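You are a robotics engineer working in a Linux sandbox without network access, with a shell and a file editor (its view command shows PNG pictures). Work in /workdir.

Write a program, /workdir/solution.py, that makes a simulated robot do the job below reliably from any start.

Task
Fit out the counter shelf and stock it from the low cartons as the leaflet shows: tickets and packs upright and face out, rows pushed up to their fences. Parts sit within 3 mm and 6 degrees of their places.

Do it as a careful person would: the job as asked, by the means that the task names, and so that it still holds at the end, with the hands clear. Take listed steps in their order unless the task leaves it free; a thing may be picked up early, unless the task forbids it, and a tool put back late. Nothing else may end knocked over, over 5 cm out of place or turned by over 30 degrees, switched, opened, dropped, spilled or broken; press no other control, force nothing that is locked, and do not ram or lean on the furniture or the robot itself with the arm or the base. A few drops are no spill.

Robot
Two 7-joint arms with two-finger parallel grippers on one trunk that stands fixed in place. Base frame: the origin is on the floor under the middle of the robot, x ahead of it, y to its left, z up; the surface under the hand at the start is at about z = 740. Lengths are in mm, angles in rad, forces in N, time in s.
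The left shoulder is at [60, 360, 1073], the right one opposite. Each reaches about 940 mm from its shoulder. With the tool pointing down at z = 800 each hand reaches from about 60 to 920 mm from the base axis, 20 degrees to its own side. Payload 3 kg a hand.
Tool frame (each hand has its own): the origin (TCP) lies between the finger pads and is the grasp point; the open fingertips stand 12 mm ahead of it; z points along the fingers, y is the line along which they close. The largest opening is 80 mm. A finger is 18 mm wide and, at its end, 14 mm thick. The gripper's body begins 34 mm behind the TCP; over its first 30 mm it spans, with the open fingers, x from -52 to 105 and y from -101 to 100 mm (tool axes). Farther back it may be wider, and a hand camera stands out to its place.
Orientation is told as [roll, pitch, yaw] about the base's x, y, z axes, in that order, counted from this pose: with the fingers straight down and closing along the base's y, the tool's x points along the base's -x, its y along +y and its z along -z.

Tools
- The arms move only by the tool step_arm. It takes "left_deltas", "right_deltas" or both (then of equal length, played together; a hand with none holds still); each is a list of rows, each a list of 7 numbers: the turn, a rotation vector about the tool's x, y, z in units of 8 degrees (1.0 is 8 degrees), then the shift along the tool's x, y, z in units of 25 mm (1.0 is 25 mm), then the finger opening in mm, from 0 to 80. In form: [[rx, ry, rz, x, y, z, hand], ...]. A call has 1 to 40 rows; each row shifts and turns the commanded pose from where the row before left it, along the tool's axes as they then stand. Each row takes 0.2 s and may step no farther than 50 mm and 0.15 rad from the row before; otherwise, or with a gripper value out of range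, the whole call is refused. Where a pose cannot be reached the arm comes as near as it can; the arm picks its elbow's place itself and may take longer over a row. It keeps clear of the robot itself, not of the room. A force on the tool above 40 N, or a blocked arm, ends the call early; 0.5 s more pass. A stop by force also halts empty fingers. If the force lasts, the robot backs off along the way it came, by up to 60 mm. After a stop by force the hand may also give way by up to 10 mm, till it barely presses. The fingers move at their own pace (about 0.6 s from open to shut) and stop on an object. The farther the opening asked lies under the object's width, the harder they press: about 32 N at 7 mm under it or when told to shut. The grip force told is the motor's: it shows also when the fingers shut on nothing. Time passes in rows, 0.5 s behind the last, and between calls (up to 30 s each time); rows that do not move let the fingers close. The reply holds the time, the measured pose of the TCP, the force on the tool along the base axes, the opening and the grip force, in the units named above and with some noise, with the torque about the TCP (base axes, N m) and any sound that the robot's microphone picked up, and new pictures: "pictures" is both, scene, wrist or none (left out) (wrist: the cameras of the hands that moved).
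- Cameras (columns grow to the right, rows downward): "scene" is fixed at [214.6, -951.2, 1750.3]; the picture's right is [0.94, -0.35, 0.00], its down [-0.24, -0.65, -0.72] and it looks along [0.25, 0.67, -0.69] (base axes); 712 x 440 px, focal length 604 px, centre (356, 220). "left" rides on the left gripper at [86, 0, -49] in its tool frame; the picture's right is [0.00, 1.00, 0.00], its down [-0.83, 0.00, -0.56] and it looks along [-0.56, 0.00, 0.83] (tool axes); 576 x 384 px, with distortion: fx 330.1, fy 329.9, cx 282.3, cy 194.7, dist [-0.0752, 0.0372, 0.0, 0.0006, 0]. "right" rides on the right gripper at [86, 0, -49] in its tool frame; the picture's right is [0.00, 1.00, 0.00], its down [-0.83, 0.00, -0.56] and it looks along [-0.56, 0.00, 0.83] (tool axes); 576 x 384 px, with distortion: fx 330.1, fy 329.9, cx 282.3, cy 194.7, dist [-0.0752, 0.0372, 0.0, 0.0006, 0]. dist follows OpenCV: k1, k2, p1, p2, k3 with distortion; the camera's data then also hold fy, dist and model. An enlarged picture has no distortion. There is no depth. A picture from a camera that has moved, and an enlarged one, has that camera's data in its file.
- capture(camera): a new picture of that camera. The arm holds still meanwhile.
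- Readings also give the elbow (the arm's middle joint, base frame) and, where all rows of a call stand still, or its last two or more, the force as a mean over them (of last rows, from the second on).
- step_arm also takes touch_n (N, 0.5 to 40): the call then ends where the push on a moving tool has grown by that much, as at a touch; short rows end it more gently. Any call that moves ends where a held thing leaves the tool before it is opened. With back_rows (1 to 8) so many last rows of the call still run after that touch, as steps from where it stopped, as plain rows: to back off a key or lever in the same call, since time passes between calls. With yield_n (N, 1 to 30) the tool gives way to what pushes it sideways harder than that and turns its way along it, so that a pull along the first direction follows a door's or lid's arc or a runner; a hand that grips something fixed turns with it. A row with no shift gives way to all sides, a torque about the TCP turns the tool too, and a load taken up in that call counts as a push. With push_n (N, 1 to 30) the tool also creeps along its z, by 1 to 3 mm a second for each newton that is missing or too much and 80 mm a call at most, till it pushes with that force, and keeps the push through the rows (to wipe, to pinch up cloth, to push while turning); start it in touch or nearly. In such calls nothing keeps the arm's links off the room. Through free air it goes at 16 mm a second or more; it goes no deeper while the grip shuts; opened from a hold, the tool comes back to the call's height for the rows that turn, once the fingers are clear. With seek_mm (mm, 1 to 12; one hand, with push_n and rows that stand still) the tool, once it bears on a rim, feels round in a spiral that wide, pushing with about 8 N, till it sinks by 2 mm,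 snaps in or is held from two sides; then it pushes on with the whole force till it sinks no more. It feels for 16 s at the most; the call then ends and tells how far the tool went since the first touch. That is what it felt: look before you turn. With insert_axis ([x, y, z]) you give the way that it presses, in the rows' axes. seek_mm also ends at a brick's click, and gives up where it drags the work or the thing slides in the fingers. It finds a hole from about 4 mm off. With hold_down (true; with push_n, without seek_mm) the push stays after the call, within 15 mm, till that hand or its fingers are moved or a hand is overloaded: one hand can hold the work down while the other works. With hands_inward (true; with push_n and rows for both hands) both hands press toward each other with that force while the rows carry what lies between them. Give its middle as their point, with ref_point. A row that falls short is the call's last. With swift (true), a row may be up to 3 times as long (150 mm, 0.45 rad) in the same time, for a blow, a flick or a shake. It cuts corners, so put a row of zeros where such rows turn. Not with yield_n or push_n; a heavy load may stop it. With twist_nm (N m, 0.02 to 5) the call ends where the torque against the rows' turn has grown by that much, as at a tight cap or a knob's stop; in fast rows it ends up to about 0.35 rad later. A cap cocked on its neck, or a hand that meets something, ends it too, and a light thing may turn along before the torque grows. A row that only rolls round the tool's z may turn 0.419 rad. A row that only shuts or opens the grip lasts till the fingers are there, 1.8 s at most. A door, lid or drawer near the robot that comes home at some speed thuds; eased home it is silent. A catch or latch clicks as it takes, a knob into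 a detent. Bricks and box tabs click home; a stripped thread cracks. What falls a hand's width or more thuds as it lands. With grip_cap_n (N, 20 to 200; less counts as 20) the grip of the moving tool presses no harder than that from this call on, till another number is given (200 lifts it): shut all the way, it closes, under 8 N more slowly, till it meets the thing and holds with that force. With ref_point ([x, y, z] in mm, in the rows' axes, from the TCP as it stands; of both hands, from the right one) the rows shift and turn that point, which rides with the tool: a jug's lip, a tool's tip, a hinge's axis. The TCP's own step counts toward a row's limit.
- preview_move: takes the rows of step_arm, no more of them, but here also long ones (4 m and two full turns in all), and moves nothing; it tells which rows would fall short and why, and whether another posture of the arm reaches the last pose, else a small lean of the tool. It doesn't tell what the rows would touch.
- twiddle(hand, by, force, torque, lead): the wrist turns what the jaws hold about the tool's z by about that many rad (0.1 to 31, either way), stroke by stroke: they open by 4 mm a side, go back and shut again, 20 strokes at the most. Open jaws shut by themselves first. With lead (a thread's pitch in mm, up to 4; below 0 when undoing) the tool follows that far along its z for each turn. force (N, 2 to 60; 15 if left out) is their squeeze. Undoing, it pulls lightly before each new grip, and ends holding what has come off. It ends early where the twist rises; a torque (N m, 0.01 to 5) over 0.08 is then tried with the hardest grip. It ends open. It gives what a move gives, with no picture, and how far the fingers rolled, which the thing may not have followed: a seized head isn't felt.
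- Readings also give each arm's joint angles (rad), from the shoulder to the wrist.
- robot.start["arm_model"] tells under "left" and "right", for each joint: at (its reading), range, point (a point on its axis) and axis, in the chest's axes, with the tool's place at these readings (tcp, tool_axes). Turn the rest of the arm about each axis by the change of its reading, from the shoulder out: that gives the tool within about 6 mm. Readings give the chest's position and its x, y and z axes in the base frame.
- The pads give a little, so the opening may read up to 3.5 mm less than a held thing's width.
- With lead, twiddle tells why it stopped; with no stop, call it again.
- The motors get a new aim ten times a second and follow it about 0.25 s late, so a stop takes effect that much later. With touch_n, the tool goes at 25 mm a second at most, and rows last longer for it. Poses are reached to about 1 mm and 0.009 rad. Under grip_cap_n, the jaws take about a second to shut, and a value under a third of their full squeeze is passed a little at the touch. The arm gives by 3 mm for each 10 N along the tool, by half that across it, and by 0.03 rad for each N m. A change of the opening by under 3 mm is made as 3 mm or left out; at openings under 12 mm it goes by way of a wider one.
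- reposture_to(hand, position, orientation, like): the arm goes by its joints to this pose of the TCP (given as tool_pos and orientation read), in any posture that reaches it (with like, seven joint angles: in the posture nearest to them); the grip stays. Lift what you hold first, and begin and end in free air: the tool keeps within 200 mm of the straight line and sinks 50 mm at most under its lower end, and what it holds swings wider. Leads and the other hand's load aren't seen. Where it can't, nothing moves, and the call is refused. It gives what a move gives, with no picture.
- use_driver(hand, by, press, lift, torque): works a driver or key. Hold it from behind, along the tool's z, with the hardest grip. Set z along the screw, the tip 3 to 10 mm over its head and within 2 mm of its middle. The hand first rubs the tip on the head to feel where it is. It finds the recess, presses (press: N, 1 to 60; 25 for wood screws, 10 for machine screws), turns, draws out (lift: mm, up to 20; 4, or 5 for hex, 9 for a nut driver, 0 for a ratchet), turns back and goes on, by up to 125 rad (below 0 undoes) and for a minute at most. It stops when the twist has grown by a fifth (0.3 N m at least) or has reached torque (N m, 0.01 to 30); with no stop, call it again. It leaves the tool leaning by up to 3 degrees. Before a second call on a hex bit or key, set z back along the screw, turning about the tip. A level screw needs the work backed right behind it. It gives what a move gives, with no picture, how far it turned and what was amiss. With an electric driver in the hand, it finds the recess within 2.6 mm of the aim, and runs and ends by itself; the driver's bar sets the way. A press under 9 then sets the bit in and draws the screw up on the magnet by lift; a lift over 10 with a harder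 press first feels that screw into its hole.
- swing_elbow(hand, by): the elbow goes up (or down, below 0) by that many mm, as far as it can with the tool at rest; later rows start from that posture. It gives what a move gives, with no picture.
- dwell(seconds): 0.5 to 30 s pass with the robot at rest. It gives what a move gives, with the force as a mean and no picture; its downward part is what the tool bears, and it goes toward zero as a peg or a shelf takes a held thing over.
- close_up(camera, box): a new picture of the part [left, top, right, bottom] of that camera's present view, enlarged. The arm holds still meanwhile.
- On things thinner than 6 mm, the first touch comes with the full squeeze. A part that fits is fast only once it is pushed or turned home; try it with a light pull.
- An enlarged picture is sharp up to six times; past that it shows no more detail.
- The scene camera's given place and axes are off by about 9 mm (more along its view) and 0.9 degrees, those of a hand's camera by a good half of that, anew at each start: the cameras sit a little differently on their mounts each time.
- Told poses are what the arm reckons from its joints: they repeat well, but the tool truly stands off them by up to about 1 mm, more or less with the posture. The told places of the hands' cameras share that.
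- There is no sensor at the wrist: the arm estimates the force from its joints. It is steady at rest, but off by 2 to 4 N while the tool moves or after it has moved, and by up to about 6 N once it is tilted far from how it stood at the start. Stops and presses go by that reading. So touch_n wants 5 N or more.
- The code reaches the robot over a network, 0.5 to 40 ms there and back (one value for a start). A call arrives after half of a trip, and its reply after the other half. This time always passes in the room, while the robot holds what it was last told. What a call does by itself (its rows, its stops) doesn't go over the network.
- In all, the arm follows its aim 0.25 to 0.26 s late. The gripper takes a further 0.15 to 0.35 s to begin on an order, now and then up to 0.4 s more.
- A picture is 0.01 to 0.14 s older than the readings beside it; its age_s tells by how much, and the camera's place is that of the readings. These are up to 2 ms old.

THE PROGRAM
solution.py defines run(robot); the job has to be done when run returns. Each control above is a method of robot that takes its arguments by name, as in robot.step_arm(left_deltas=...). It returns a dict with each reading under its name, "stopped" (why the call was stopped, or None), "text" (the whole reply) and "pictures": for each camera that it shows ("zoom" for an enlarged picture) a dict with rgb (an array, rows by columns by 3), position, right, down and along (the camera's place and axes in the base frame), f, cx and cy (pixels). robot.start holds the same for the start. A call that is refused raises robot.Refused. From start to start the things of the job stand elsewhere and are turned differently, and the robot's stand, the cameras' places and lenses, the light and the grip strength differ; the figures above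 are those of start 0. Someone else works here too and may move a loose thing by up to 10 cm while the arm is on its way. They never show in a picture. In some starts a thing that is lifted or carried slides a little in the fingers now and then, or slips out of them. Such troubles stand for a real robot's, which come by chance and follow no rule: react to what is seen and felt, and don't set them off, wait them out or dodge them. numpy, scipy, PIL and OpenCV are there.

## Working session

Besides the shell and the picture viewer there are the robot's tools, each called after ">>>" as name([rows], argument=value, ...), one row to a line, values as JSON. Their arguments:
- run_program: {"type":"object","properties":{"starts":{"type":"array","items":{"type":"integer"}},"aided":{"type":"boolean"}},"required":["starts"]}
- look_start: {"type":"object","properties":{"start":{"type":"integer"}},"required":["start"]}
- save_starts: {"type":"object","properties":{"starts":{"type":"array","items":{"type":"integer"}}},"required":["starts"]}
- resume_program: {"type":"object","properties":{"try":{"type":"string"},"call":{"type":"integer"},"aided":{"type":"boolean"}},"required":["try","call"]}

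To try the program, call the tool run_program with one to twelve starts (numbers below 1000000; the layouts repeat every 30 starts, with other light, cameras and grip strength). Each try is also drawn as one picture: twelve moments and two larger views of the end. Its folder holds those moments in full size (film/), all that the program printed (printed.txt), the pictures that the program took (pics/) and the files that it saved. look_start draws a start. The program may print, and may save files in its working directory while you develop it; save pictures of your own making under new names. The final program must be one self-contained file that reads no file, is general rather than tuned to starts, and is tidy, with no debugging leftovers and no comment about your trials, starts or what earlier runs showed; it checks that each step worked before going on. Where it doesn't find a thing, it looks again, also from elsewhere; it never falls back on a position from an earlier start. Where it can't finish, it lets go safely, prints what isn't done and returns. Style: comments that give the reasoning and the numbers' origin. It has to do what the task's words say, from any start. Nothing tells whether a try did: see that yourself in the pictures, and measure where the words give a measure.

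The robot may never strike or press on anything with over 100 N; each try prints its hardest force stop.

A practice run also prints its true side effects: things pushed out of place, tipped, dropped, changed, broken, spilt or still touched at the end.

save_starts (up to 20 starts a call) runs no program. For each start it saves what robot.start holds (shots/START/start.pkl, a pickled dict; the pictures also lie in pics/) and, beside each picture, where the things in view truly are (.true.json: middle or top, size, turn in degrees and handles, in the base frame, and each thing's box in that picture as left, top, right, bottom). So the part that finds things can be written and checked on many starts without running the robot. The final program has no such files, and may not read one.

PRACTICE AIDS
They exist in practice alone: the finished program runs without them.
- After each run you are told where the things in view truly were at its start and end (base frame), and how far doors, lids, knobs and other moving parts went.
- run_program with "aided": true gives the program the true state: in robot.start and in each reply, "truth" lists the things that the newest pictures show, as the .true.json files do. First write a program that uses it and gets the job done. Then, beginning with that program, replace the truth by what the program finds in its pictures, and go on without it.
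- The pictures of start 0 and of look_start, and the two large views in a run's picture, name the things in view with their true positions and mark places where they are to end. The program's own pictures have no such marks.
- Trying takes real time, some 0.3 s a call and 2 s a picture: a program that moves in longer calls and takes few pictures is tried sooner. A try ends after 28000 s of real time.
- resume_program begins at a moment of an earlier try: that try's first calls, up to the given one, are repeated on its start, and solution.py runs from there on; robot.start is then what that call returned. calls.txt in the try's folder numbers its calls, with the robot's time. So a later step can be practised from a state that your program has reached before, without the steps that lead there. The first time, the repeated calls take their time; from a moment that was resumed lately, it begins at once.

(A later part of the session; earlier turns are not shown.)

```bash
cd /workdir && cat src/10_base.py src/20_shelf.py
```

```text
from collections import namedtuple

import cv2
import numpy as np
from scipy.ndimage import gaussian_filter, gaussian_filter1d, map_coordinates
from scipy.optimize import least_squares, minimize
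from scipy.spatial.transform import Rotation

# ---------------------------------------------------------------- geometry

UP = np.array([0.0, 0.0, 1.0])


class Frame:
    """A rigid placement: an origin, and a matrix whose columns are its axes."""

    def __init__(self, origin=(0, 0, 0), axes=None):
        self.origin = np.array(origin, float)
        self.axes = np.eye(3) if axes is None else np.array(axes, float)

    @staticmethod
    def at(x=0.0, y=0.0, z=0.0, yaw=0.0, pitch=0.0, roll=0.0):
        return Frame((x, y, z), Rotation.from_euler("xyz", [roll, pitch, yaw]).as_matrix())

    @staticmethod
    def twist(six):
        """From a shift and a rotation vector."""
        return Frame(six[:3], Rotation.from_rotvec(six[3:]).as_matrix())

    def __matmul__(self, other):
        return Frame(self(other.origin), self.axes @ other.axes)

    def __call__(self, points):
        return np.asarray(points, float) @ self.axes.T + self.origin

    def inverse(self):
        return Frame(-self.origin @ self.axes, self.axes.T)

    def shifted(self, by):
        return Frame(self.origin + by, self.axes)

    def at_height(self, z):
        return Frame([*self.origin[:2], z], self.axes)

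    @property
    def yaw(self):
        return np.arctan2(self.axes[1, 0], self.axes[0, 0])


def wrap(angle, period=2 * np.pi):
    return (angle + period / 2) % period - period / 2


def unit(vectors):
    return vectors / (np.linalg.norm(vectors, axis=-1, keepdims=True) + 1e-12)


def hidden(eye, points, boxes):
    """Which points lie behind one of the boxes (frame, half sizes), seen from the eye."""
    behind = np.zeros(len(points), bool)
    for frame, half in boxes:
        into = frame.inverse()
        start = into(eye)
        way = into(points) - start + 1e-9
        a, b = (-np.array(half) - start) / way, (np.array(half) - start) / way
        enter, leave = np.minimum(a, b).max(1), np.maximum(a, b).min(1)
        behind |= (enter < leave) & (enter < 1) & (leave > 0)
    return behind


class Trouble(Exception):
    """A step did not work out; the text says how."""


class Astray(Trouble):
    """A thing has left the hand or its place, and lies somewhere near this point."""

    def __init__(self, text, near):
        super().__init__(text)
        self.near = near


# ---------------------------------------------------------------- the robot

FINGERS_DOWN = Frame(axes=np.diag([-1.0, 1.0, -1.0]))   # the tool at roll = pitch = yaw = 0
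CAMERA_LEAN = 0.5975                                     # of the hand camera, toward the fingers
CAMERA = Frame([86, 0, -49], np.transpose([[0, 1, 0],
                                           [-np.cos(CAMERA_LEAN), 0, -np.sin(CAMERA_LEAN)],
                                           [-np.sin(CAMERA_LEAN), 0, np.cos(CAMERA_LEAN)]]))
ROW_MM, ROW_RAD, MAX_ROWS = 45.0, 0.14, 40               # a little under step_arm's limits
WRIST_BACK, WRIST_ASIDE = 207.0, 88.0                    # the wrist's middle, from the TCP
WRIST_SPAN = (222.0, 712.0)                              # from the shoulder, inside the elbow's stops
NEAR, REACH = 312.0, 795.0                               # the same for the TCP with the fingers down
ELBOW_UP = (0.0, -0.4, 0.0, 2.6, 0.0, 0.9, -0.8)
TRUNK_X = 290.0                                          # the wrist stays this far ahead of the trunk
CLEAR_Z = 900.0                                          # an empty hand passes over everything


def hand(x, y, z, yaw=0.0, pitch=0.0, roll=0.0):
    """A tool pose, with its angles counted as the robot tells them."""
    return Frame.at(x, y, z, yaw, pitch, roll) @ FINGERS_DOWN


class Picture:
    """A hand camera's picture. Its pose is the told one, corrected by the arm's mount."""

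    def __init__(self, data, arm):
        self.arm, self.width = arm, arm.width
        self.rgb = np.asarray(data["rgb"], np.float32)
        self.grey = self.rgb.mean(2)
        axes = np.transpose([data["right"], data["down"], data["along"]])
        self.told = Frame(data["position"], Rotation.from_matrix(axes).as_matrix())
        self.tool = self.told @ CAMERA.inverse()
        self.focal = np.array([data["f"], data.get("fy", data["f"])])
        self.centre = np.array([data["cx"], data["cy"]]) - 0.5   # told from the pixel's corner
        self.dist = data.get("dist", np.zeros(5))
        self.size = np.array(self.grey.shape[::-1])

    @property
    def eye(self):
        return self.told(self.arm.mount[:3])

    def project(self, points, mount=None):
        """Pixels of points; those outside the lens's field land far off the picture."""
        camera = self.told @ Frame.twist(self.arm.mount if mount is None else mount)
        q = camera.inverse()(points)
        depth = np.maximum(q[..., 2], 1e-3)
        x, y = np.clip(q[..., 0] / depth, -3, 3), np.clip(q[..., 1] / depth, -3, 3)
        k1, k2, p1, p2, k3 = self.dist
        r = np.minimum(x * x + y * y, 2.0)
        bent = np.stack([x * k + 2 * p1 * x * y + p2 * (r + 2 * x * x),
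                         y * k + 2 * p2 * x * y + p1 * (r + 2 * y * y)], -1)
        return self.centre + self.focal * bent

    def inside(self, pixels, margin=0):
        return np.all((pixels >= margin) & (pixels <= self.size - 1 - margin), -1)

    def fingers(self):
        """Boxes round this hand's own fingers, which hide what is behind them."""
        return [(self.tool @ Frame([0, side * (self.width / 2 + 16), -12]), (15, 20, 28))
                for side in (-1, 1)]

    def sample(self, image, points):
        """The image's values at a grid of points in the room, and which of them are in view."""
        pixels = self.project(points).astype(np.float32)
        values = cv2.remap(image, pixels[..., 0], pixels[..., 1], cv2.INTER_LINEAR,
                           borderMode=cv2.BORDER_REPLICATE)
        return values, self.inside(pixels)


class Arm:
    """One arm, moved to poses in the base frame."""

    def __init__(self, robot, name):
        self.robot, self.name = robot, name
        self.side = 1 if name == "left" else -1
        self.shoulder = np.array([60.0, self.side * 360.0, 1073.0])
        self.reply = robot.start
        self.opening = 80.0
        self.mount = np.zeros(6)     # how the camera sits off its told pose
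        self.shelf = None            # the shelf's frame as this arm reckons it
        self.load = None             # what the fingers hold
        self.bias = Frame()
        self.picture(robot.start["pictures"][name])

    def read(self, what):
        return np.array(self.reply[f"{self.name}_{what}"], float)

    @property
    def width(self):
        return float(self.read("grip_width"))

    @property
    def force(self):
        return self.read("contact_force")

    @property
    def told(self):
        return hand(*self.read("tool_pos"), *self.read("orientation")[::-1])

    @property
    def pose(self):
        return Frame(self.told.origin + self.bias.origin, self.bias.axes @ self.told.axes)

    def picture(self, data):
        # The tool's readings stand off the camera's by a steady millimetre or so. Everything is
        # measured by camera, so the readings are brought into line with it.
        picture = Picture(data, self)
        self.bias = Frame(picture.tool.origin - self.told.origin, picture.tool.axes @ self.told.axes.T)
        return picture

    def look(self):
        """A picture after a short rest, since pictures are a little older than their pose."""
        self.step([[0.0] * 6], pictures="wrist")
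        return self.picture(self.reply["pictures"][self.name])

    def step(self, rows, **options):
        """Plays rows at the present opening; returns why they were stopped, or None."""
        rows = [[float(v) for v in row] + [float(self.opening)] for row in rows]
        for first in range(0, len(rows), MAX_ROWS):
            deltas = {f"{self.name}_deltas": rows[first:first + MAX_ROWS]}
            self.reply = self.robot.step_arm(**deltas, **options)
            self.check_load()
            if self.reply["stopped"] or "out of reach" in self.reply["text"]:
                break
        return self.reply["stopped"]

    def check_load(self):
        load = self.load
        if load and ("left the tool" in str(self.reply["stopped"]) or self.width < 0.6 * load.width):
            self.load = None
            raise Astray("it slipped out of the fingers", (self.pose @ load.grip.inverse()).origin)

    def angles(self, pose):
        """Roll, pitch and yaw; the yaw is cut where the wrist's joint has its stop."""
        roll, pitch, yaw = Rotation.from_matrix((pose @ FINGERS_DOWN).axes).as_euler("xyz")
        middle = -self.side * 1.0
        return np.array([roll, pitch, middle + wrap(yaw - middle)])

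    def between(self, start, goal, pace=ROW_MM):
        """Poses along the straight line from start to goal, a row apart."""
        angles = self.angles(start)
        shift, turn = goal.origin - start.origin, self.angles(goal) - angles
        count = int(max(np.linalg.norm(shift) / pace, np.abs(turn).sum() / ROW_RAD)) + 1
        return [hand(*(start.origin + share * shift), *(angles + share * turn)[::-1])
                for share in np.arange(1, count + 1) / count]

    def feel(self, *poses, pace=ROW_MM, **options):
        """Moves through the poses, pace mm a row at most; returns whether something stopped it."""
        rows, last = [], self.pose
        for goal in poses:
            for pose in self.between(last, goal, pace):
                step, last = last.inverse() @ pose, pose
                rows.append([*Rotation.from_matrix(step.axes).as_rotvec(degrees=True) / 8,
                             *step.origin / 25])
        stopped = bool(self.step(rows, **options))
        if not stopped and np.linalg.norm(self.pose.origin - last.origin) > 10:
            raise Trouble(f"the {self.name} arm does not reach {last.origin.round()}")
        return stopped

    def move(self, *poses, pace=ROW_MM):
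        """Moves through free air."""
        if self.feel(*poses, pace=pace):
            raise Trouble(f"the {self.name} arm was stopped: {self.reply['stopped']}")

    def stretch(self, place):
        """How far out from the shoulder a place lies."""
        return np.linalg.norm((place.origin - self.shoulder)[:2])

    def reaches(self, pose):
        """Whether the hand can work in this pose and above it."""
        return NEAR < self.stretch(pose) < REACH and self.excess(pose) <= 0

    def excess(self, pose, margin=0.0):
        """By how much the wrist would be too far from the shoulder, or (below 0) too near."""
        offset = pose([0, 0, -WRIST_BACK]) - self.shoulder
        x, y, z = offset @ pose.axes
        span = np.hypot(z, np.hypot(x, y) - WRIST_ASIDE)
        return span - np.clip(span, WRIST_SPAN[0] + margin, WRIST_SPAN[1] - margin)

    def awkwardness(self, pose):
        """Roughly how many mm a pose is out of bounds: by the arm's reach, by bringing the wrist
        near the trunk, or by the wrist's stop."""
        twist = abs(self.angles(pose)[2] + self.side * 1.0)
        return (abs(self.excess(pose, 12)) + max(0, TRUNK_X - pose([0, 0, -WRIST_BACK])[0])
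                + 200 * max(0, twist - 2.8))

    def within_reach(self, pose):
        """The pose, moved level to or from the shoulder as far as the arm needs."""
        outward = unit((pose([0, 0, -WRIST_BACK]) - self.shoulder) * [1, 1, 0])
        for _ in range(4):
            pose = pose.shifted(-self.excess(pose) * outward)
        return pose

    def way_to(self, goal, height=CLEAR_Z):
        """The poses of a way that leads up, across at a safe height, and down."""
        up, over = (pose.at_height(max(pose.origin[2], height)) for pose in (self.pose, goal))
        return [*map(self.within_reach, [up, *self.between(up, over)]), goal]

    def take_posture(self, joints):
        """Keeps the tool's pose, with the arm as near to these joint angles as it can be."""
        try:
            self.reply = self.robot.reposture_to(
                hand=self.name, position=self.read("tool_pos").tolist(),
                orientation=self.read("orientation").tolist(), like=list(joints))
        except self.robot.Refused:
            pass

    def look_down(self, eye, yaw=0.0):
        """A picture straight down from this point, or from as near to it as the arm comes. The
        hand has to lean for that; it leans whichever way keeps the wrist within reach."""
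        tilted = [hand(0, 0, 0, yaw - self.side * quarter * np.pi / 2, CAMERA_LEAN) for quarter in (1, 0, 2, -1)]
        goal = self.within_reach(min((pose.shifted(eye - pose(CAMERA(self.mount[:3]))) for pose in tilted),
                                     key=self.awkwardness))
        step = self.pose.inverse() @ goal
        near = np.linalg.norm(step.origin) < 70 and step.axes[0, 0] > 0.98
        self.opening = 80.0
        self.move(*([goal] if near else self.way_to(goal)))
        return self.look()

    def grip(self, opening, **options):
        self.opening = opening
        self.step([[0.0] * 6] * 2, **options)


# ---------------------------------------------------------------- the shelf
# Its frame: the origin is the middle of the deck's front edge, x runs to the back wall and y
# to the left. The sizes are those of the shelf itself, triangulated from hand camera pictures.

BENCH_Z = 740.0
DECK_Z = 768.0
DECK_DEPTH, SHELF_HALF = 150.0, 213.0
GROOVES, GROOVE_HALF = (204.0, 56.0, -56.0, -204.0), 2.6
LANES = (130.0, 0.0, -130.0)
RAIL = (-8.2, -4.3)                       # the pale front rail; the fences go in just behind it
HOLDER_X, HOLDER_Z = -27.3, -3.0          # middle of a ticket holder's mouth
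HOLDER_OUTER, HOLDER_INNER = (5.15, 43.85), (2.1, 40.8)
WALL_HEIGHT = 58.0
PLAN_MM = 2.0                             # size of a pixel in views from above


def shelf_edges():
    """Points along the shelf's sharp top edges, the way from bright to dark at each, and
    whether the wall under that edge is pale, so that it can be mistaken for the top."""
    points, normals, pale = [], [], []

    def rectangle(x0, x1, y0, y1, z, is_pale, sign=1, sides=4):
        for a, b, normal in [((x0, y0), (x0, y1), (-1, 0)), ((x1, y0), (x1, y1), (1, 0)),
                             ((x0, y0), (x1, y0), (0, -1)), ((x0, y1), (x1, y1), (0, 1))][:sides]:
            if a[0] == b[0] == DECK_DEPTH:      # in the back wall's shade
                continue
            count = max(1, int(np.hypot(*np.subtract(a, b)) / 4))
            for point in np.linspace(a, b, count + 2)[1:-1]:
                points.append([*point, z])
                normals.append([sign * normal[0], sign * normal[1], 0])
                pale.append(is_pale)

    for left, right, lane in zip(GROOVES, GROOVES[1:], LANES):
        span = (right + GROOVE_HALF, left - GROOVE_HALF)
        rectangle(0, DECK_DEPTH, *span, 0, False)
        rectangle(*RAIL, *span, 0, True, sides=2)
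        for (dx, dy), sign in ((HOLDER_OUTER, 1), (HOLDER_INNER, -1)):
            rectangle(HOLDER_X - dx, HOLDER_X + dx, lane - dy, lane + dy, HOLDER_Z, True, sign)
    return np.array(points), np.array(normals, float), np.array(pale)


EDGE_POINTS, EDGE_NORMALS, EDGE_PALE = shelf_edges()


def shelf_shade(x, y):
    """The bare shelf's rough brightness from above."""
    shade = np.where((x > -34) & (x < DECK_DEPTH + 6) & (abs(y) < SHELF_HALF), 0.25, 0.5)
    shade[(x > RAIL[1]) & (x < DECK_DEPTH + 6) & (abs(y) < GROOVES[0] + GROOVE_HALF)] = 0.05
    for left, right in zip(GROOVES, GROOVES[1:]):
        shade[(x > 0) & (x < DECK_DEPTH) & (y > right + GROOVE_HALF) & (y < left - GROOVE_HALF)] = 0.33
    shade[(x > RAIL[0]) & (x < RAIL[1]) & (abs(y) < SHELF_HALF)] = 0.75
    for lane in LANES:
        for (dx, dy), value in ((HOLDER_OUTER, 0.75), (HOLDER_INNER, 0.15)):
            shade[(abs(x - HOLDER_X) < dx) & (abs(y - lane) < dy)] = value
    return shade.astype(np.float32)


def grid(xs, ys, z=0.0):
    x, y = np.meshgrid(xs, ys, indexing="ij")
    return np.stack([x, y, np.full(x.shape, z)], -1)


def band_pass(image):
    return cv2.GaussianBlur(image, (0, 0), 0.8) - cv2.GaussianBlur(image, (0, 0), 3)


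def match_shelf(picture, guess, reach, yaws, scales):
    """Slides the shelf's pattern over the picture, laid flat at the deck's height round the
    guess. The scale is searched too, because the camera may sit off along its view.
    Returns the correlation, points of the shelf and the pixels where they are seen."""
    xs = np.arange(-90 - reach, 210 + reach, PLAN_MM)
    ys = np.arange(-260 - reach, 260 + reach, PLAN_MM)
    plan, seen = picture.sample(picture.grey, guess(grid(xs, ys)))
    seen = cv2.erode(seen.astype(np.float32), np.ones((9, 9)))
    plan = np.tanh(band_pass(plan) / 12) * seen
    fine = grid(np.arange(-90.5, 209, 1.0), np.arange(-260.5, 259, 1.0))
    best = (-1.0,)
    for yaw in yaws:
        for scale in scales:
            local = Frame.at(yaw=-yaw)(fine) / scale
            pattern = band_pass(cv2.resize(shelf_shade(local[..., 0], local[..., 1]), None,
                                           fx=1 / PLAN_MM, fy=1 / PLAN_MM,
                                           interpolation=cv2.INTER_AREA))
            pattern /= np.linalg.norm(pattern)
            _, score, _, (j, i) = cv2.minMaxLoc(cv2.matchTemplate(plan, pattern, cv2.TM_CCORR))
            if score > best[0]:
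                best = (score, i, j, yaw, scale, pattern)
    score, i, j, yaw, scale, pattern = best
    window = np.s_[i:i + pattern.shape[0], j:j + pattern.shape[1]]
    score /= np.linalg.norm(plan[window]) * np.linalg.norm(pattern * seen[window]) + 1e-9
    found = guess @ Frame.at(i * PLAN_MM - reach, j * PLAN_MM - reach, 0, yaw)
    points = grid(np.linspace(-30, 140, 6), np.linspace(-200, 200, 11)).reshape(-1, 3)
    pixels = picture.project(found(points * scale))
    keep = picture.inside(pixels)
    return score, points[keep], pixels[keep]


def edge_profiles(picture, image, points, along, outward, reach):
    """The image's slope across modelled edges, reach pixels to either side. Returns the edges'
    pixels, their outward normals in the picture, the offsets and the slopes at them."""
    pixels = picture.project(points)
    tangent = unit(picture.project(points + 0.5 * along) - pixels)
    normal = tangent[:, ::-1] * [-1, 1]
    normal *= np.sign(np.sum((picture.project(points + 0.5 * outward) - pixels) * normal, 1))[:, None]
    offsets = np.arange(-reach - 3, reach + 3.01, 0.25)
    where = (pixels[:, None, None] + normal[:, None, None] * offsets[:, None, None]
             + tangent[:, None, None] * np.array([-1.0, 0, 1])[:, None])
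    profile = map_coordinates(image, [where[..., 1], where[..., 0]], order=1, mode="nearest")
    slope = 4 * gaussian_filter1d(profile.mean(2), 3, axis=1, order=1)
    within = abs(offsets) <= reach
    return pixels, normal, offsets[within], slope[:, within]


def peaks(offsets, values):
    """Each row's highest value and its place between the samples; 0 if it lies at an end."""
    rows, top = np.arange(len(values)), values.argmax(1)
    k = np.clip(top, 1, len(offsets) - 2)
    a, b, c = values[rows, k - 1], values[rows, k], values[rows, k + 1]
    between = np.clip(0.5 * (a - c) / np.minimum(a - 2 * b + c, -1e-9), -1, 1)
    return offsets[k] + between * (offsets[1] - offsets[0]), np.where(top == k, b, 0)


def trace_shelf(picture, shelf, reach, boxes=()):
    """Finds the shelf's edges near where they are expected: (points, pixels, normals)."""
    points, outward = shelf(EDGE_POINTS), EDGE_NORMALS @ shelf.axes.T
    pixels, normal, offsets, slope = edge_profiles(
        picture, picture.grey, points, np.cross(outward, UP), outward, reach)
    offset, strength = peaks(offsets, -slope)
    # A pale wall that shows only a few pixels wide would blur into the top and shift its edge.
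    facing = np.sum((picture.eye - points) * outward, 1) > 0
    wall = abs(np.sum((picture.project(points - 8 * UP) - pixels) * normal, 1))
    good = (picture.inside(pixels, 6) & (strength > 3) & ~(EDGE_PALE & facing & (wall < 5))
            & ~hidden(picture.eye, points, [*picture.fingers(), *boxes]))
    return EDGE_POINTS[good], (pixels + normal * offset[:, None])[good], normal[good]


def tempered(misses, scale):
    """Residuals whose squares give Cauchy's loss, so that false edges count for little."""
    return np.sign(misses) * np.sqrt(np.log1p((misses / scale) ** 2))


MOUNT_SPREAD = np.array([4, 4, 9, 0.008, 0.008, 0.008])   # the stated play of a camera's mount


def fit_mount(arm, misses):
    """Fits the arm's camera mount and its shelf frame so that misses(mount, shelf, bleed)
    vanish. Bleed is how many pixels bright faces spread into dark ones."""
    def residuals(x):
        return np.concatenate([misses(x[:6], Frame.at(*x[6:10]), x[10]), x[:6] / MOUNT_SPREAD,
                               [(x[8] - DECK_Z) / 0.5, (x[10] - 0.2) / 0.2]])

    start = [*arm.mount, *arm.shelf.origin, arm.shelf.yaw, 0.2]
    x = least_squares(residuals, start, x_scale=[*MOUNT_SPREAD, 4, 4, 4, 0.01, 1]).x
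    arm.mount, arm.shelf, arm.bleed = x[:6], Frame.at(*x[6:10]), x[10]


def fit_matches(arm, matches):
    fit_mount(arm, lambda mount, shelf, _: np.concatenate(
        [(picture.project(shelf(points), mount) - pixels).ravel() / 6
         for picture, points, pixels in matches]))


def fit_edges(arm, pictures):
    """Refines mount and shelf on the edges; returns the worst picture's median miss (pixels)."""
    for reach in (5, 3, 2):
        traces = [(picture, *trace_shelf(picture, arm.shelf, reach)) for picture in pictures]

        def misses(mount, shelf, bleed):
            return [np.sum((picture.project(shelf(points), mount) - pixels) * normals, 1) + bleed
                    for picture, points, pixels, normals in traces]

        fit_mount(arm, lambda *x: 0.4 * tempered(np.concatenate(misses(*x)), 0.2 * reach))
    return max(np.median(abs(miss)) if len(miss) > 40 else np.inf
               for miss in misses(arm.mount, arm.shelf, arm.bleed))


def shelf_in(picture, boxes):
    """The shelf's frame as one close picture shows it. This takes out what the arm's reckoning
    is off by in its present posture."""
    arm, shelf = picture.arm, picture.arm.shelf
    spread = np.array([0.8, 0.8, 0.5, 0.002])
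    pivot = Frame(picture.tool.origin)

    def moved(x):
        return pivot @ Frame.at(*x) @ pivot.inverse() @ arm.shelf

    for reach in (5, 2):
        points, pixels, normals = trace_shelf(picture, shelf, reach, boxes)

        def residuals(x):
            miss = np.sum((picture.project(moved(x)(points)) - pixels) * normals, 1) + arm.bleed
            return np.concatenate([0.6 * tempered(miss, 0.25 * reach), x / spread])

        shelf = moved(least_squares(residuals, np.zeros(4), x_scale=spread).x)
    return shelf


def calibrate(arm):
    """Finds the bare shelf, and from views of it at several turns of the wrist finds how the
    hand's camera sits: an error of the mount turns with the hand, the shelf does not."""
    side = arm.side
    for x, y in ((430, 200), (520, 120), (340, 260)):
        arm.move(hand(x, 40 + side * y, 1130, pitch=0.2))
        picture = arm.look()
        arm.shelf = Frame.at(x + 100, 40, DECK_Z)
        score, *match = match_shelf(picture, arm.shelf, 260, np.radians(np.arange(-12, 13, 1.5)),
                                    np.arange(0.955, 1.05, 0.015))
        if score > 0.35:
            break
    else:
        raise Trouble("the shelf was not found")
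    matches = [(picture, *match)]
    fit_matches(arm, matches)
    for view in (hand(0, side * 150, 910, side * 1.1), hand(50, side * 100, 900),
                 hand(-10, side * 110, 910, pitch=0.45), hand(10, side * 60, 880, -side * 1.57)):
        arm.move(arm.shelf.at_height(0) @ view)
        picture = arm.look()
        score, *match = match_shelf(picture, arm.shelf, 30, np.radians([-1.5, -0.75, 0, 0.75, 1.5]),
                                    np.arange(0.955, 1.05, 0.015))
        if score > 0.25:
            matches.append((picture, *match))
            fit_matches(arm, matches)
    if len(matches) < 4 or fit_edges(arm, [match[0] for match in matches]) > 0.6:
        raise Trouble(f"the {arm.name} camera could not be calibrated on the shelf")
```

```bash
cd /workdir && cat src/30_things.py src/40_handling.py
```

```text
# ---------------------------------------------------------------- the loose things
# A thing's frame: the origin is the middle of its top and y runs along it. Its face is toward
# -x, so that it faces out when it is turned like the shelf.

RACK_Z, CARTON_Z = 746.0, 744.0           # the floors that the things stand on at first
PACK_ROUNDING = 7.0                       # radius of a pack's long edges
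PATTERN_MM = 0.5
HALF_TURN = Frame.at(yaw=np.pi)


def bar(half_length, half_width, y=0.0, point=0.0):
    """The outline of a bar along y, with ends that are pointed by so much."""
    half = np.array([[-half_width, half_length], [0, half_length + point], [half_width, half_length]])
    return np.vstack([half, -half]) + [0, y]


def oval(half_length, half_width, y):
    turn = np.linspace(0, 2 * np.pi, 24, endpoint=False)
    return np.transpose([half_width * np.cos(turn), y + half_length * np.sin(turn)])


class Kind:
    """A kind of thing: its size, and the patches (colour, outline) that it shows from above."""

    def __init__(self, name, length, thickness, height, *patches, lettered=False):
        self.name, self.length, self.thickness, self.height = name, length, thickness, height
        self.is_pack, self.lettered = thickness > 10, lettered
        self.end = patches[0][1][:, 1].max()
        self.colours = [colour for colour, _ in patches]
        self.blur = 1.6 if self.is_pack else 1.0
        half = np.ceil(np.array([thickness, length]) / 2 + 6)
        self.grid = grid(*(np.arange(-h, h + 0.1, PATTERN_MM) for h in half))
        self.kernels = np.dstack([self.kernel(outline + half) for _, outline in patches]) / len(patches)

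    def box(self, frame, margin=2.0):
        """The box (frame of its middle, half sizes) round a thing of this kind."""
        return (frame @ Frame([0, 0, -self.height / 2]),
                np.array([self.thickness, self.length, self.height]) / 2 + margin)

    def kernel(self, outline):
        """Weights that answer 1 to a patch of this outline and 0 to an even ground. The ends count
        as much as the long sides, since they alone tell where a thin plate is along its slot."""
        fine = np.zeros(np.multiply(self.grid.shape[:2], 5), np.float32)
        cv2.fillPoly(fine, [np.int32(np.round(outline[:, ::-1] * 5 / PATTERN_MM + 2))], 1.0)
        mask = cv2.resize(fine, None, fx=0.2, fy=0.2, interpolation=cv2.INTER_AREA)
        bends = [gaussian_filter(mask, self.blur / PATTERN_MM, order) for order in ((2, 0), (0, 2))]
        return sum(bend / np.sum(bend * mask) for bend in bends) / 2


# The colours and outlines are as a hand camera sees them from 155 mm straight above. Rounded
# things look a little smaller from there than they are.
WHITE = (225, 225, 230)
DIVIDER = Kind("divider", 149, 4, 56, ((76, 88, 165), bar(69.3, 2)))
LONG_FENCE = Kind("long fence", 142, 3, 43, (WHITE, bar(71, 1.5)))
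SHORT_FENCE = Kind("short fence", 106, 3, 43, (WHITE, bar(53, 1.5)))
BLUE_TICKET = Kind("blue ticket", 80, 3, 51, ((84, 113, 180), bar(40, 1.5)))
YELLOW_TICKET = Kind("yellow ticket", 80, 3, 51, ((238, 214, 108), bar(40, 1.5)))
PURPLE_TICKET = Kind("purple ticket", 80, 3, 51, ((128, 103, 172), bar(40, 1.5)))
TRAVEL = Kind("travel pack", 130, 36, 64, ((37, 47, 147), bar(40, 14.5, point=18)),
              ((175, 192, 225), oval(9, 6, 29.2)))
POCKET = Kind("pocket pack", 100, 34, 66, ((39, 42, 106), bar(27, 14, point=15)),
              ((212, 195, 95), oval(7.5, 6.5, 24.3)), ((228, 228, 220), oval(8, 7, 0)),
              ((165, 190, 230), oval(7.5, 6.5, -23.8)))
LAVENDER = Kind("lavender pack", 136, 30, 86, ((150, 120, 215), bar(45, 12, point=13)),
                ((220, 210, 240), bar(19.3, 2.8, -19.8)), lettered=True)
PACKS = (TRAVEL, POCKET, LAVENDER)
TICKETS = (BLUE_TICKET, YELLOW_TICKET, PURPLE_TICKET)
KINDS = (DIVIDER, LONG_FENCE, SHORT_FENCE, *TICKETS, *PACKS)


def likeness(rgb, colour):
    """From 0 to 1. Hue counts for more than brightness, which changes with the light. An
    overexposed camera pales a colour, so that look of it counts too."""
    misses = []
    for shade in (np.float32(colour), np.minimum(1.6 * np.float32(colour), 255)):
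        off = np.log(rgb + 8) - np.log(shade + 8)
        hue = np.sum((off - off.mean(-1, keepdims=True)) ** 2, -1)
        brighter = np.log(rgb + 8).mean(-1) - np.log(np.float32(colour) + 8).mean()
        misses.append(hue / 0.3 ** 2 + (np.minimum(brighter, 0) / 0.9) ** 2
                      + (np.maximum(brighter, 0) / 1.6) ** 2)
    return 1 / (1 + np.where(rgb.max(-1) > 245, np.minimum(*misses), misses[0])) ** 2


def lettering(picture, frame):
    """How much the brightness varies along the right half of a top. Letters make it vary; a
    streak of glare, which is just as white, does not."""
    band = picture.sample(picture.grey, frame(grid(np.arange(-2, 2.1), np.arange(-38, -2, 0.5))))[0]
    return np.mean(abs(gaussian_filter1d(band.mean(0), 1, order=1)))


def ends_show(picture, kind, frame):
    """Whether the colour changes at both ends of a plate, which tells it from a longer one."""
    ys = kind.end * np.array([1, 1, -1, -1]) + [-2, 2, 2, -2]
    shades = np.log(picture.sample(picture.rgb, frame(grid([-0.5, 0, 0.5], ys)))[0].mean(0) + 8)
    return np.linalg.norm(shades[::2] - shades[1::2], axis=1).min() > 0.2


def sightings(picture, kind, guess, reach, turn, count=1):
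    """The best matches (score, frame) of a kind's top in a picture taken from above, within
    reach (along x and y) and turn of the guess, and at its height."""
    maps = np.dstack([likeness(picture.rgb, colour) for colour in kind.colours])
    mm = kind.blur
    half = int(kind.length / 2 / mm) + 8
    xs, ys = (mm * np.arange(-int(r / mm) - half, int(r / mm) + half + 1) for r in reach)
    plan = picture.sample(maps, guess(grid(xs, ys)))[0]
    yaws = np.linspace(-turn, turn, 2 * int(turn * kind.length / (4 * mm)) + 3)
    if kind.is_pack:
        yaws = np.concatenate([yaws, yaws + np.pi])
    square = grid(*[mm * np.arange(-half, half + 1)] * 2)
    scores = []
    for yaw in yaws:
        where = np.float32((Frame.at(yaw=-yaw)(square) - kind.grid[0, 0]) / PATTERN_MM)
        turned = cv2.remap(kind.kernels, where[..., 1], where[..., 0], cv2.INTER_LINEAR)
        scores.append(cv2.matchTemplate(plan, turned, cv2.TM_CCORR))
    best, which = np.max(scores, 0), np.argmax(scores, 0)

    def refined(start):
        def placed(x):
            return start @ Frame.at(x[0], x[1], 0, x[2] / 50)

        fit = minimize(lambda x: -np.vdot(picture.sample(maps, placed(x)(kind.grid))[0], kind.kernels),
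                       np.zeros(3), method="Nelder-Mead",
                       options=dict(initial_simplex=0.7 * np.eye(4, 3), xatol=0.03, fatol=1))
        return -fit.fun, placed(fit.x)

    found = []
    for _ in range(count):
        i, j = np.unravel_index(best.argmax(), best.shape)
        score, frame = refined(guess @ Frame.at(xs[i + half], ys[j + half], 0, yaws[which[i, j]]))
        if kind.lettered and lettering(picture, frame @ HALF_TURN) > lettering(picture, frame):
            score, frame = refined(frame @ HALF_TURN)
        found.append((score, frame))
        di, dj = int((kind.thickness / 2 + 14) / mm), int(0.6 * kind.length / mm)
        best[max(i - di, 0):i + di, max(j - dj, 0):j + dj] = -1
    return sorted(found, key=lambda sighting: -sighting[0])


def genuine(picture, kind, score, frame):
    """Whether a sighting is of this kind, and not of one that looks somewhat like it."""
    if not kind.is_pack:
        return score > 0.24 and ends_show(picture, kind, frame)
    return score > 0.18 and all(
        score > sightings(picture, other, frame.shifted(UP * (other.height - kind.height)),
                          (12, 16), 0.1)[0][0]
        for other in PACKS if other is not kind)



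# ---------------------------------------------------------------- taking and setting down

SEAT_DEPTH = 12.0          # every slot's floor lies this far under the deck
FINGER_GAP = 16.5          # a finger's thickness, and room to open a little
SAG = 15.0                 # a thing may have slid down this far and still be held
VIEW_HEIGHT = 155.0        # the longest thing just fills a picture from here
CARRY_PACE = 25.0          # mm a row

# What a hand holds: the tool's pose in the thing's frame, the opening, and where it came from.
Load = namedtuple("Load", "kind grip width home")


def grip_on(arm, kind, along=0.0):
    """The tool's pose in the frame of a thing that it holds by its faces, with the camera to the
    arm's own side. A pack is taken high, so that the gripper clears the taller packs beside it."""
    depth = 14 if not kind.is_pack else 8 if kind is LAVENDER else 6
    return hand(0, arm.side * along, -depth, -arm.side * np.pi / 2)


def leaning(kind, angle):
    """A pack's frame, in its upright one, once it has rolled back by this angle on the rounded
    edge of its foot."""
    centre = np.array([kind.thickness / 2 - PACK_ROUNDING, 0, PACK_ROUNDING - kind.height])
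    return Frame(centre + [PACK_ROUNDING * angle, 0, 0]) @ Frame.at(pitch=angle) @ Frame(-centre)


def inspect(arm, kind, frame, reach=(22, 40)):
    """An upright thing's frame, measured from straight above, where an error in its height does
    not shift it. None if no such thing stands within reach of the frame."""
    for _ in range(4):
        picture = arm.look_down(frame.origin + VIEW_HEIGHT * UP, wrap(frame.yaw, np.pi))
        score, seen = sightings(picture, kind, frame, reach, 0.15)[0]
        log('see', kind.name, arm.robot.n, round(score, 2), seen.origin, round(np.degrees(seen.yaw), 1), true_of(arm, kind, seen))
        off, frame = abs((frame.inverse() @ seen).origin), seen
        if off[0] < kind.thickness / 6 + 2 and off[1] < 8:
            break
    return frame if score > 0.35 * kind.is_pack and genuine(picture, kind, score, frame) else None


def gauge(arm, kind, place):
    """How far a plate's top stands beside its place, and how far above it. The first shows from
    straight above; the second by how much the top shifts when it is seen from one side."""
    across, slopes = [], []
    for aside in (0, 60 * np.sign(place.axes[:, 0] @ (arm.shoulder + [550, 0, 0] - place.origin))):
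        picture = arm.look_down(place([aside, 0, VIEW_HEIGHT]), wrap(place.yaw, np.pi))
        guess = place @ Frame([across[0] if across else 0, 0, 0])
        score, seen = sightings(picture, kind, guess, (7, 1), 0.03)[0]
        log('placed', arm.robot.n, round(score, 2), (place.inverse() @ seen).origin, true_of(arm, kind, seen))
        if score < 0.12:
            raise Astray("it does not stand in its slot", place.origin)
        across.append((place.inverse() @ seen).origin[0])
        eye = place.inverse()(picture.eye)
        slopes.append((across[-1] - eye[0]) / eye[2])
    high = (across[1] - across[0]) / (slopes[1] - slopes[0])
    log('GAUGE', kind.name, round(across[0] - high * slopes[0], 1), round(high, 1))
    return across[0], high


def take(arm, kind, frame, grip):
    """Grips an upright thing by its faces and eases it off its floor."""
    grasp = frame @ grip
    arm.opening = kind.thickness + (7 if kind.is_pack else 9)
    arm.move(*arm.way_to(grasp.at_height(frame.origin[2] + 55), frame.origin[2] + 55))
    arm.feel(grasp, touch_n=8)
    short = arm.pose.origin - grasp.origin
    if np.linalg.norm(short) > 4:
        raise Trouble("the fingers did not get round it")
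    arm.grip(0, grip_cap_n=20 if kind.is_pack else 200)
    if abs(arm.width - kind.thickness) > 2:
        raise Trouble("the fingers did not close on it")
    arm.load = Load(kind, grip.shifted(short[2] * UP), arm.width, frame)
    arm.move(arm.pose.shifted(15 * UP), pace=5)


def carry(arm, place):
    """Lifts the load clear of everything that stands, and takes it across to above the place."""
    kind, grip = arm.load.kind, arm.load.grip
    tallest = DECK_Z + (kind.height if kind.is_pack else DIVIDER.height - SEAT_DEPTH)
    up, *across, _ = arm.way_to(place @ grip, tallest + SAG + kind.height + grip.origin[2])
    arm.move(up, pace=CARRY_PACE)
    arm.move(*across, pace=CARRY_PACE)


def lower(arm, place, *via):
    """Lowers the load till it bears on something; returns how far above its place that is."""
    goal = place @ arm.load.grip
    near = min(SAG, arm.pose.origin[2] - goal.origin[2] + 3)
    if not arm.feel(*(goal.shifted(shift) for shift in via), goal.shifted(near * UP), touch_n=7):
        arm.feel(goal.shifted(-4 * UP), pace=2, touch_n=5.5)
    log('touch', arm.pose.origin - goal.origin)
    return arm.pose.origin[2] - goal.origin[2]


def let_go(arm, *via):
    """Opens no wider than needed, so as to touch no neighbour, and rises clear."""
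    arm.load = None
    arm.grip(min(80, max(12, arm.width + 3.2)))
    arm.move(*via, [arm.pose, *via][-1].at_height(arm.pose.origin[2] + 42), pace=7)


def stand(arm, place, room, slack=0.0):
    """Sets the pack down, coming in from a little behind so as not to graze what is in front.
    If the row in front stands back by some slack, the pack's foot first shoves it up."""
    behind = place.shifted([slack, 0, 0])
    carry(arm, behind.shifted([room, 0, 0]))
    sag = lower(arm, behind, [room, 0, SAG + 8])
    if sag > SAG + 3:
        raise Trouble("something is in the way where it is to stand")
    if slack:
        skim = place.shifted((sag + 3) * UP) @ arm.load.grip
        arm.feel(arm.pose.shifted(3 * UP), skim.shifted([-1.5, 0, 0]), pace=2, touch_n=8)
        lower(arm, place)
    if place.axes[0, 2] < 0.1:
        return let_go(arm)
    # Once the front finger is above the row, the rear one tips the leaning pack forward.
    above = (place @ arm.load.grip).shifted(max(15, sag) * UP)
    let_go(arm, *(above.shifted([-ahead, 0, ahead / 4]) for ahead in (0, 2, 4, 6)))


def slot_in(arm, place):
    """Lowers the plate into its slot. If it bears early it has met the rim, or it has slid in the
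    fingers and is home already; feeling round for the slot settles both."""
    goal = place @ arm.load.grip
    for attempt in range(2):
        aside = (arm.pose.origin - goal.origin) * [attempt, attempt, 0]
        start = arm.pose.origin[2] - goal.origin[2] + 3 * attempt
        if lower(arm, place.shifted(aside), start * UP) < 3:
            break
        held = arm.step([[0.0] * 6] * 3, push_n=8, seek_mm=3)
        high = arm.pose.origin[2] - goal.origin[2]
        log('SEEK', arm.pose.origin - goal.origin, held)
        if not held:    # then its press stays in the commanded pose, at 0.4 mm a newton
            arm.feel(arm.pose.shifted(0.4 * arm.force))
        if high < 3:
            break
    else:
        if not held or high > SAG + 3:
            raise Trouble("it did not go into its slot")
    let_go(arm)


def nudge(arm, kind, place, lean):
    """Pushes a leaning plate's top slowly to its place with one finger, and no farther, or it
    would tip over to the other side. The tips stay above the lower plates beside it."""
    arm.opening = kind.thickness + 9
    start = place @ grip_on(arm, kind).at_height(7).shifted([lean, 0, 0])
    way = -place.axes[:, 0] * (lean + np.sign(lean) * 4.5)
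    arm.move(*arm.way_to(start.shifted(15 * UP), place.origin[2] + 50))
    if not arm.feel(start, pace=6, touch_n=8):
        arm.feel(start.shifted(way), pace=1.2, touch_n=8)
    arm.move(start.shifted(0.7 * way + 2 * UP), start.shifted(0.7 * way + 25 * UP), pace=6)


def put_back(arm):
    """Returns the load to where it was taken from."""
    carry(arm, arm.load.home)
    lower(arm, arm.load.home)
    let_go(arm)
```

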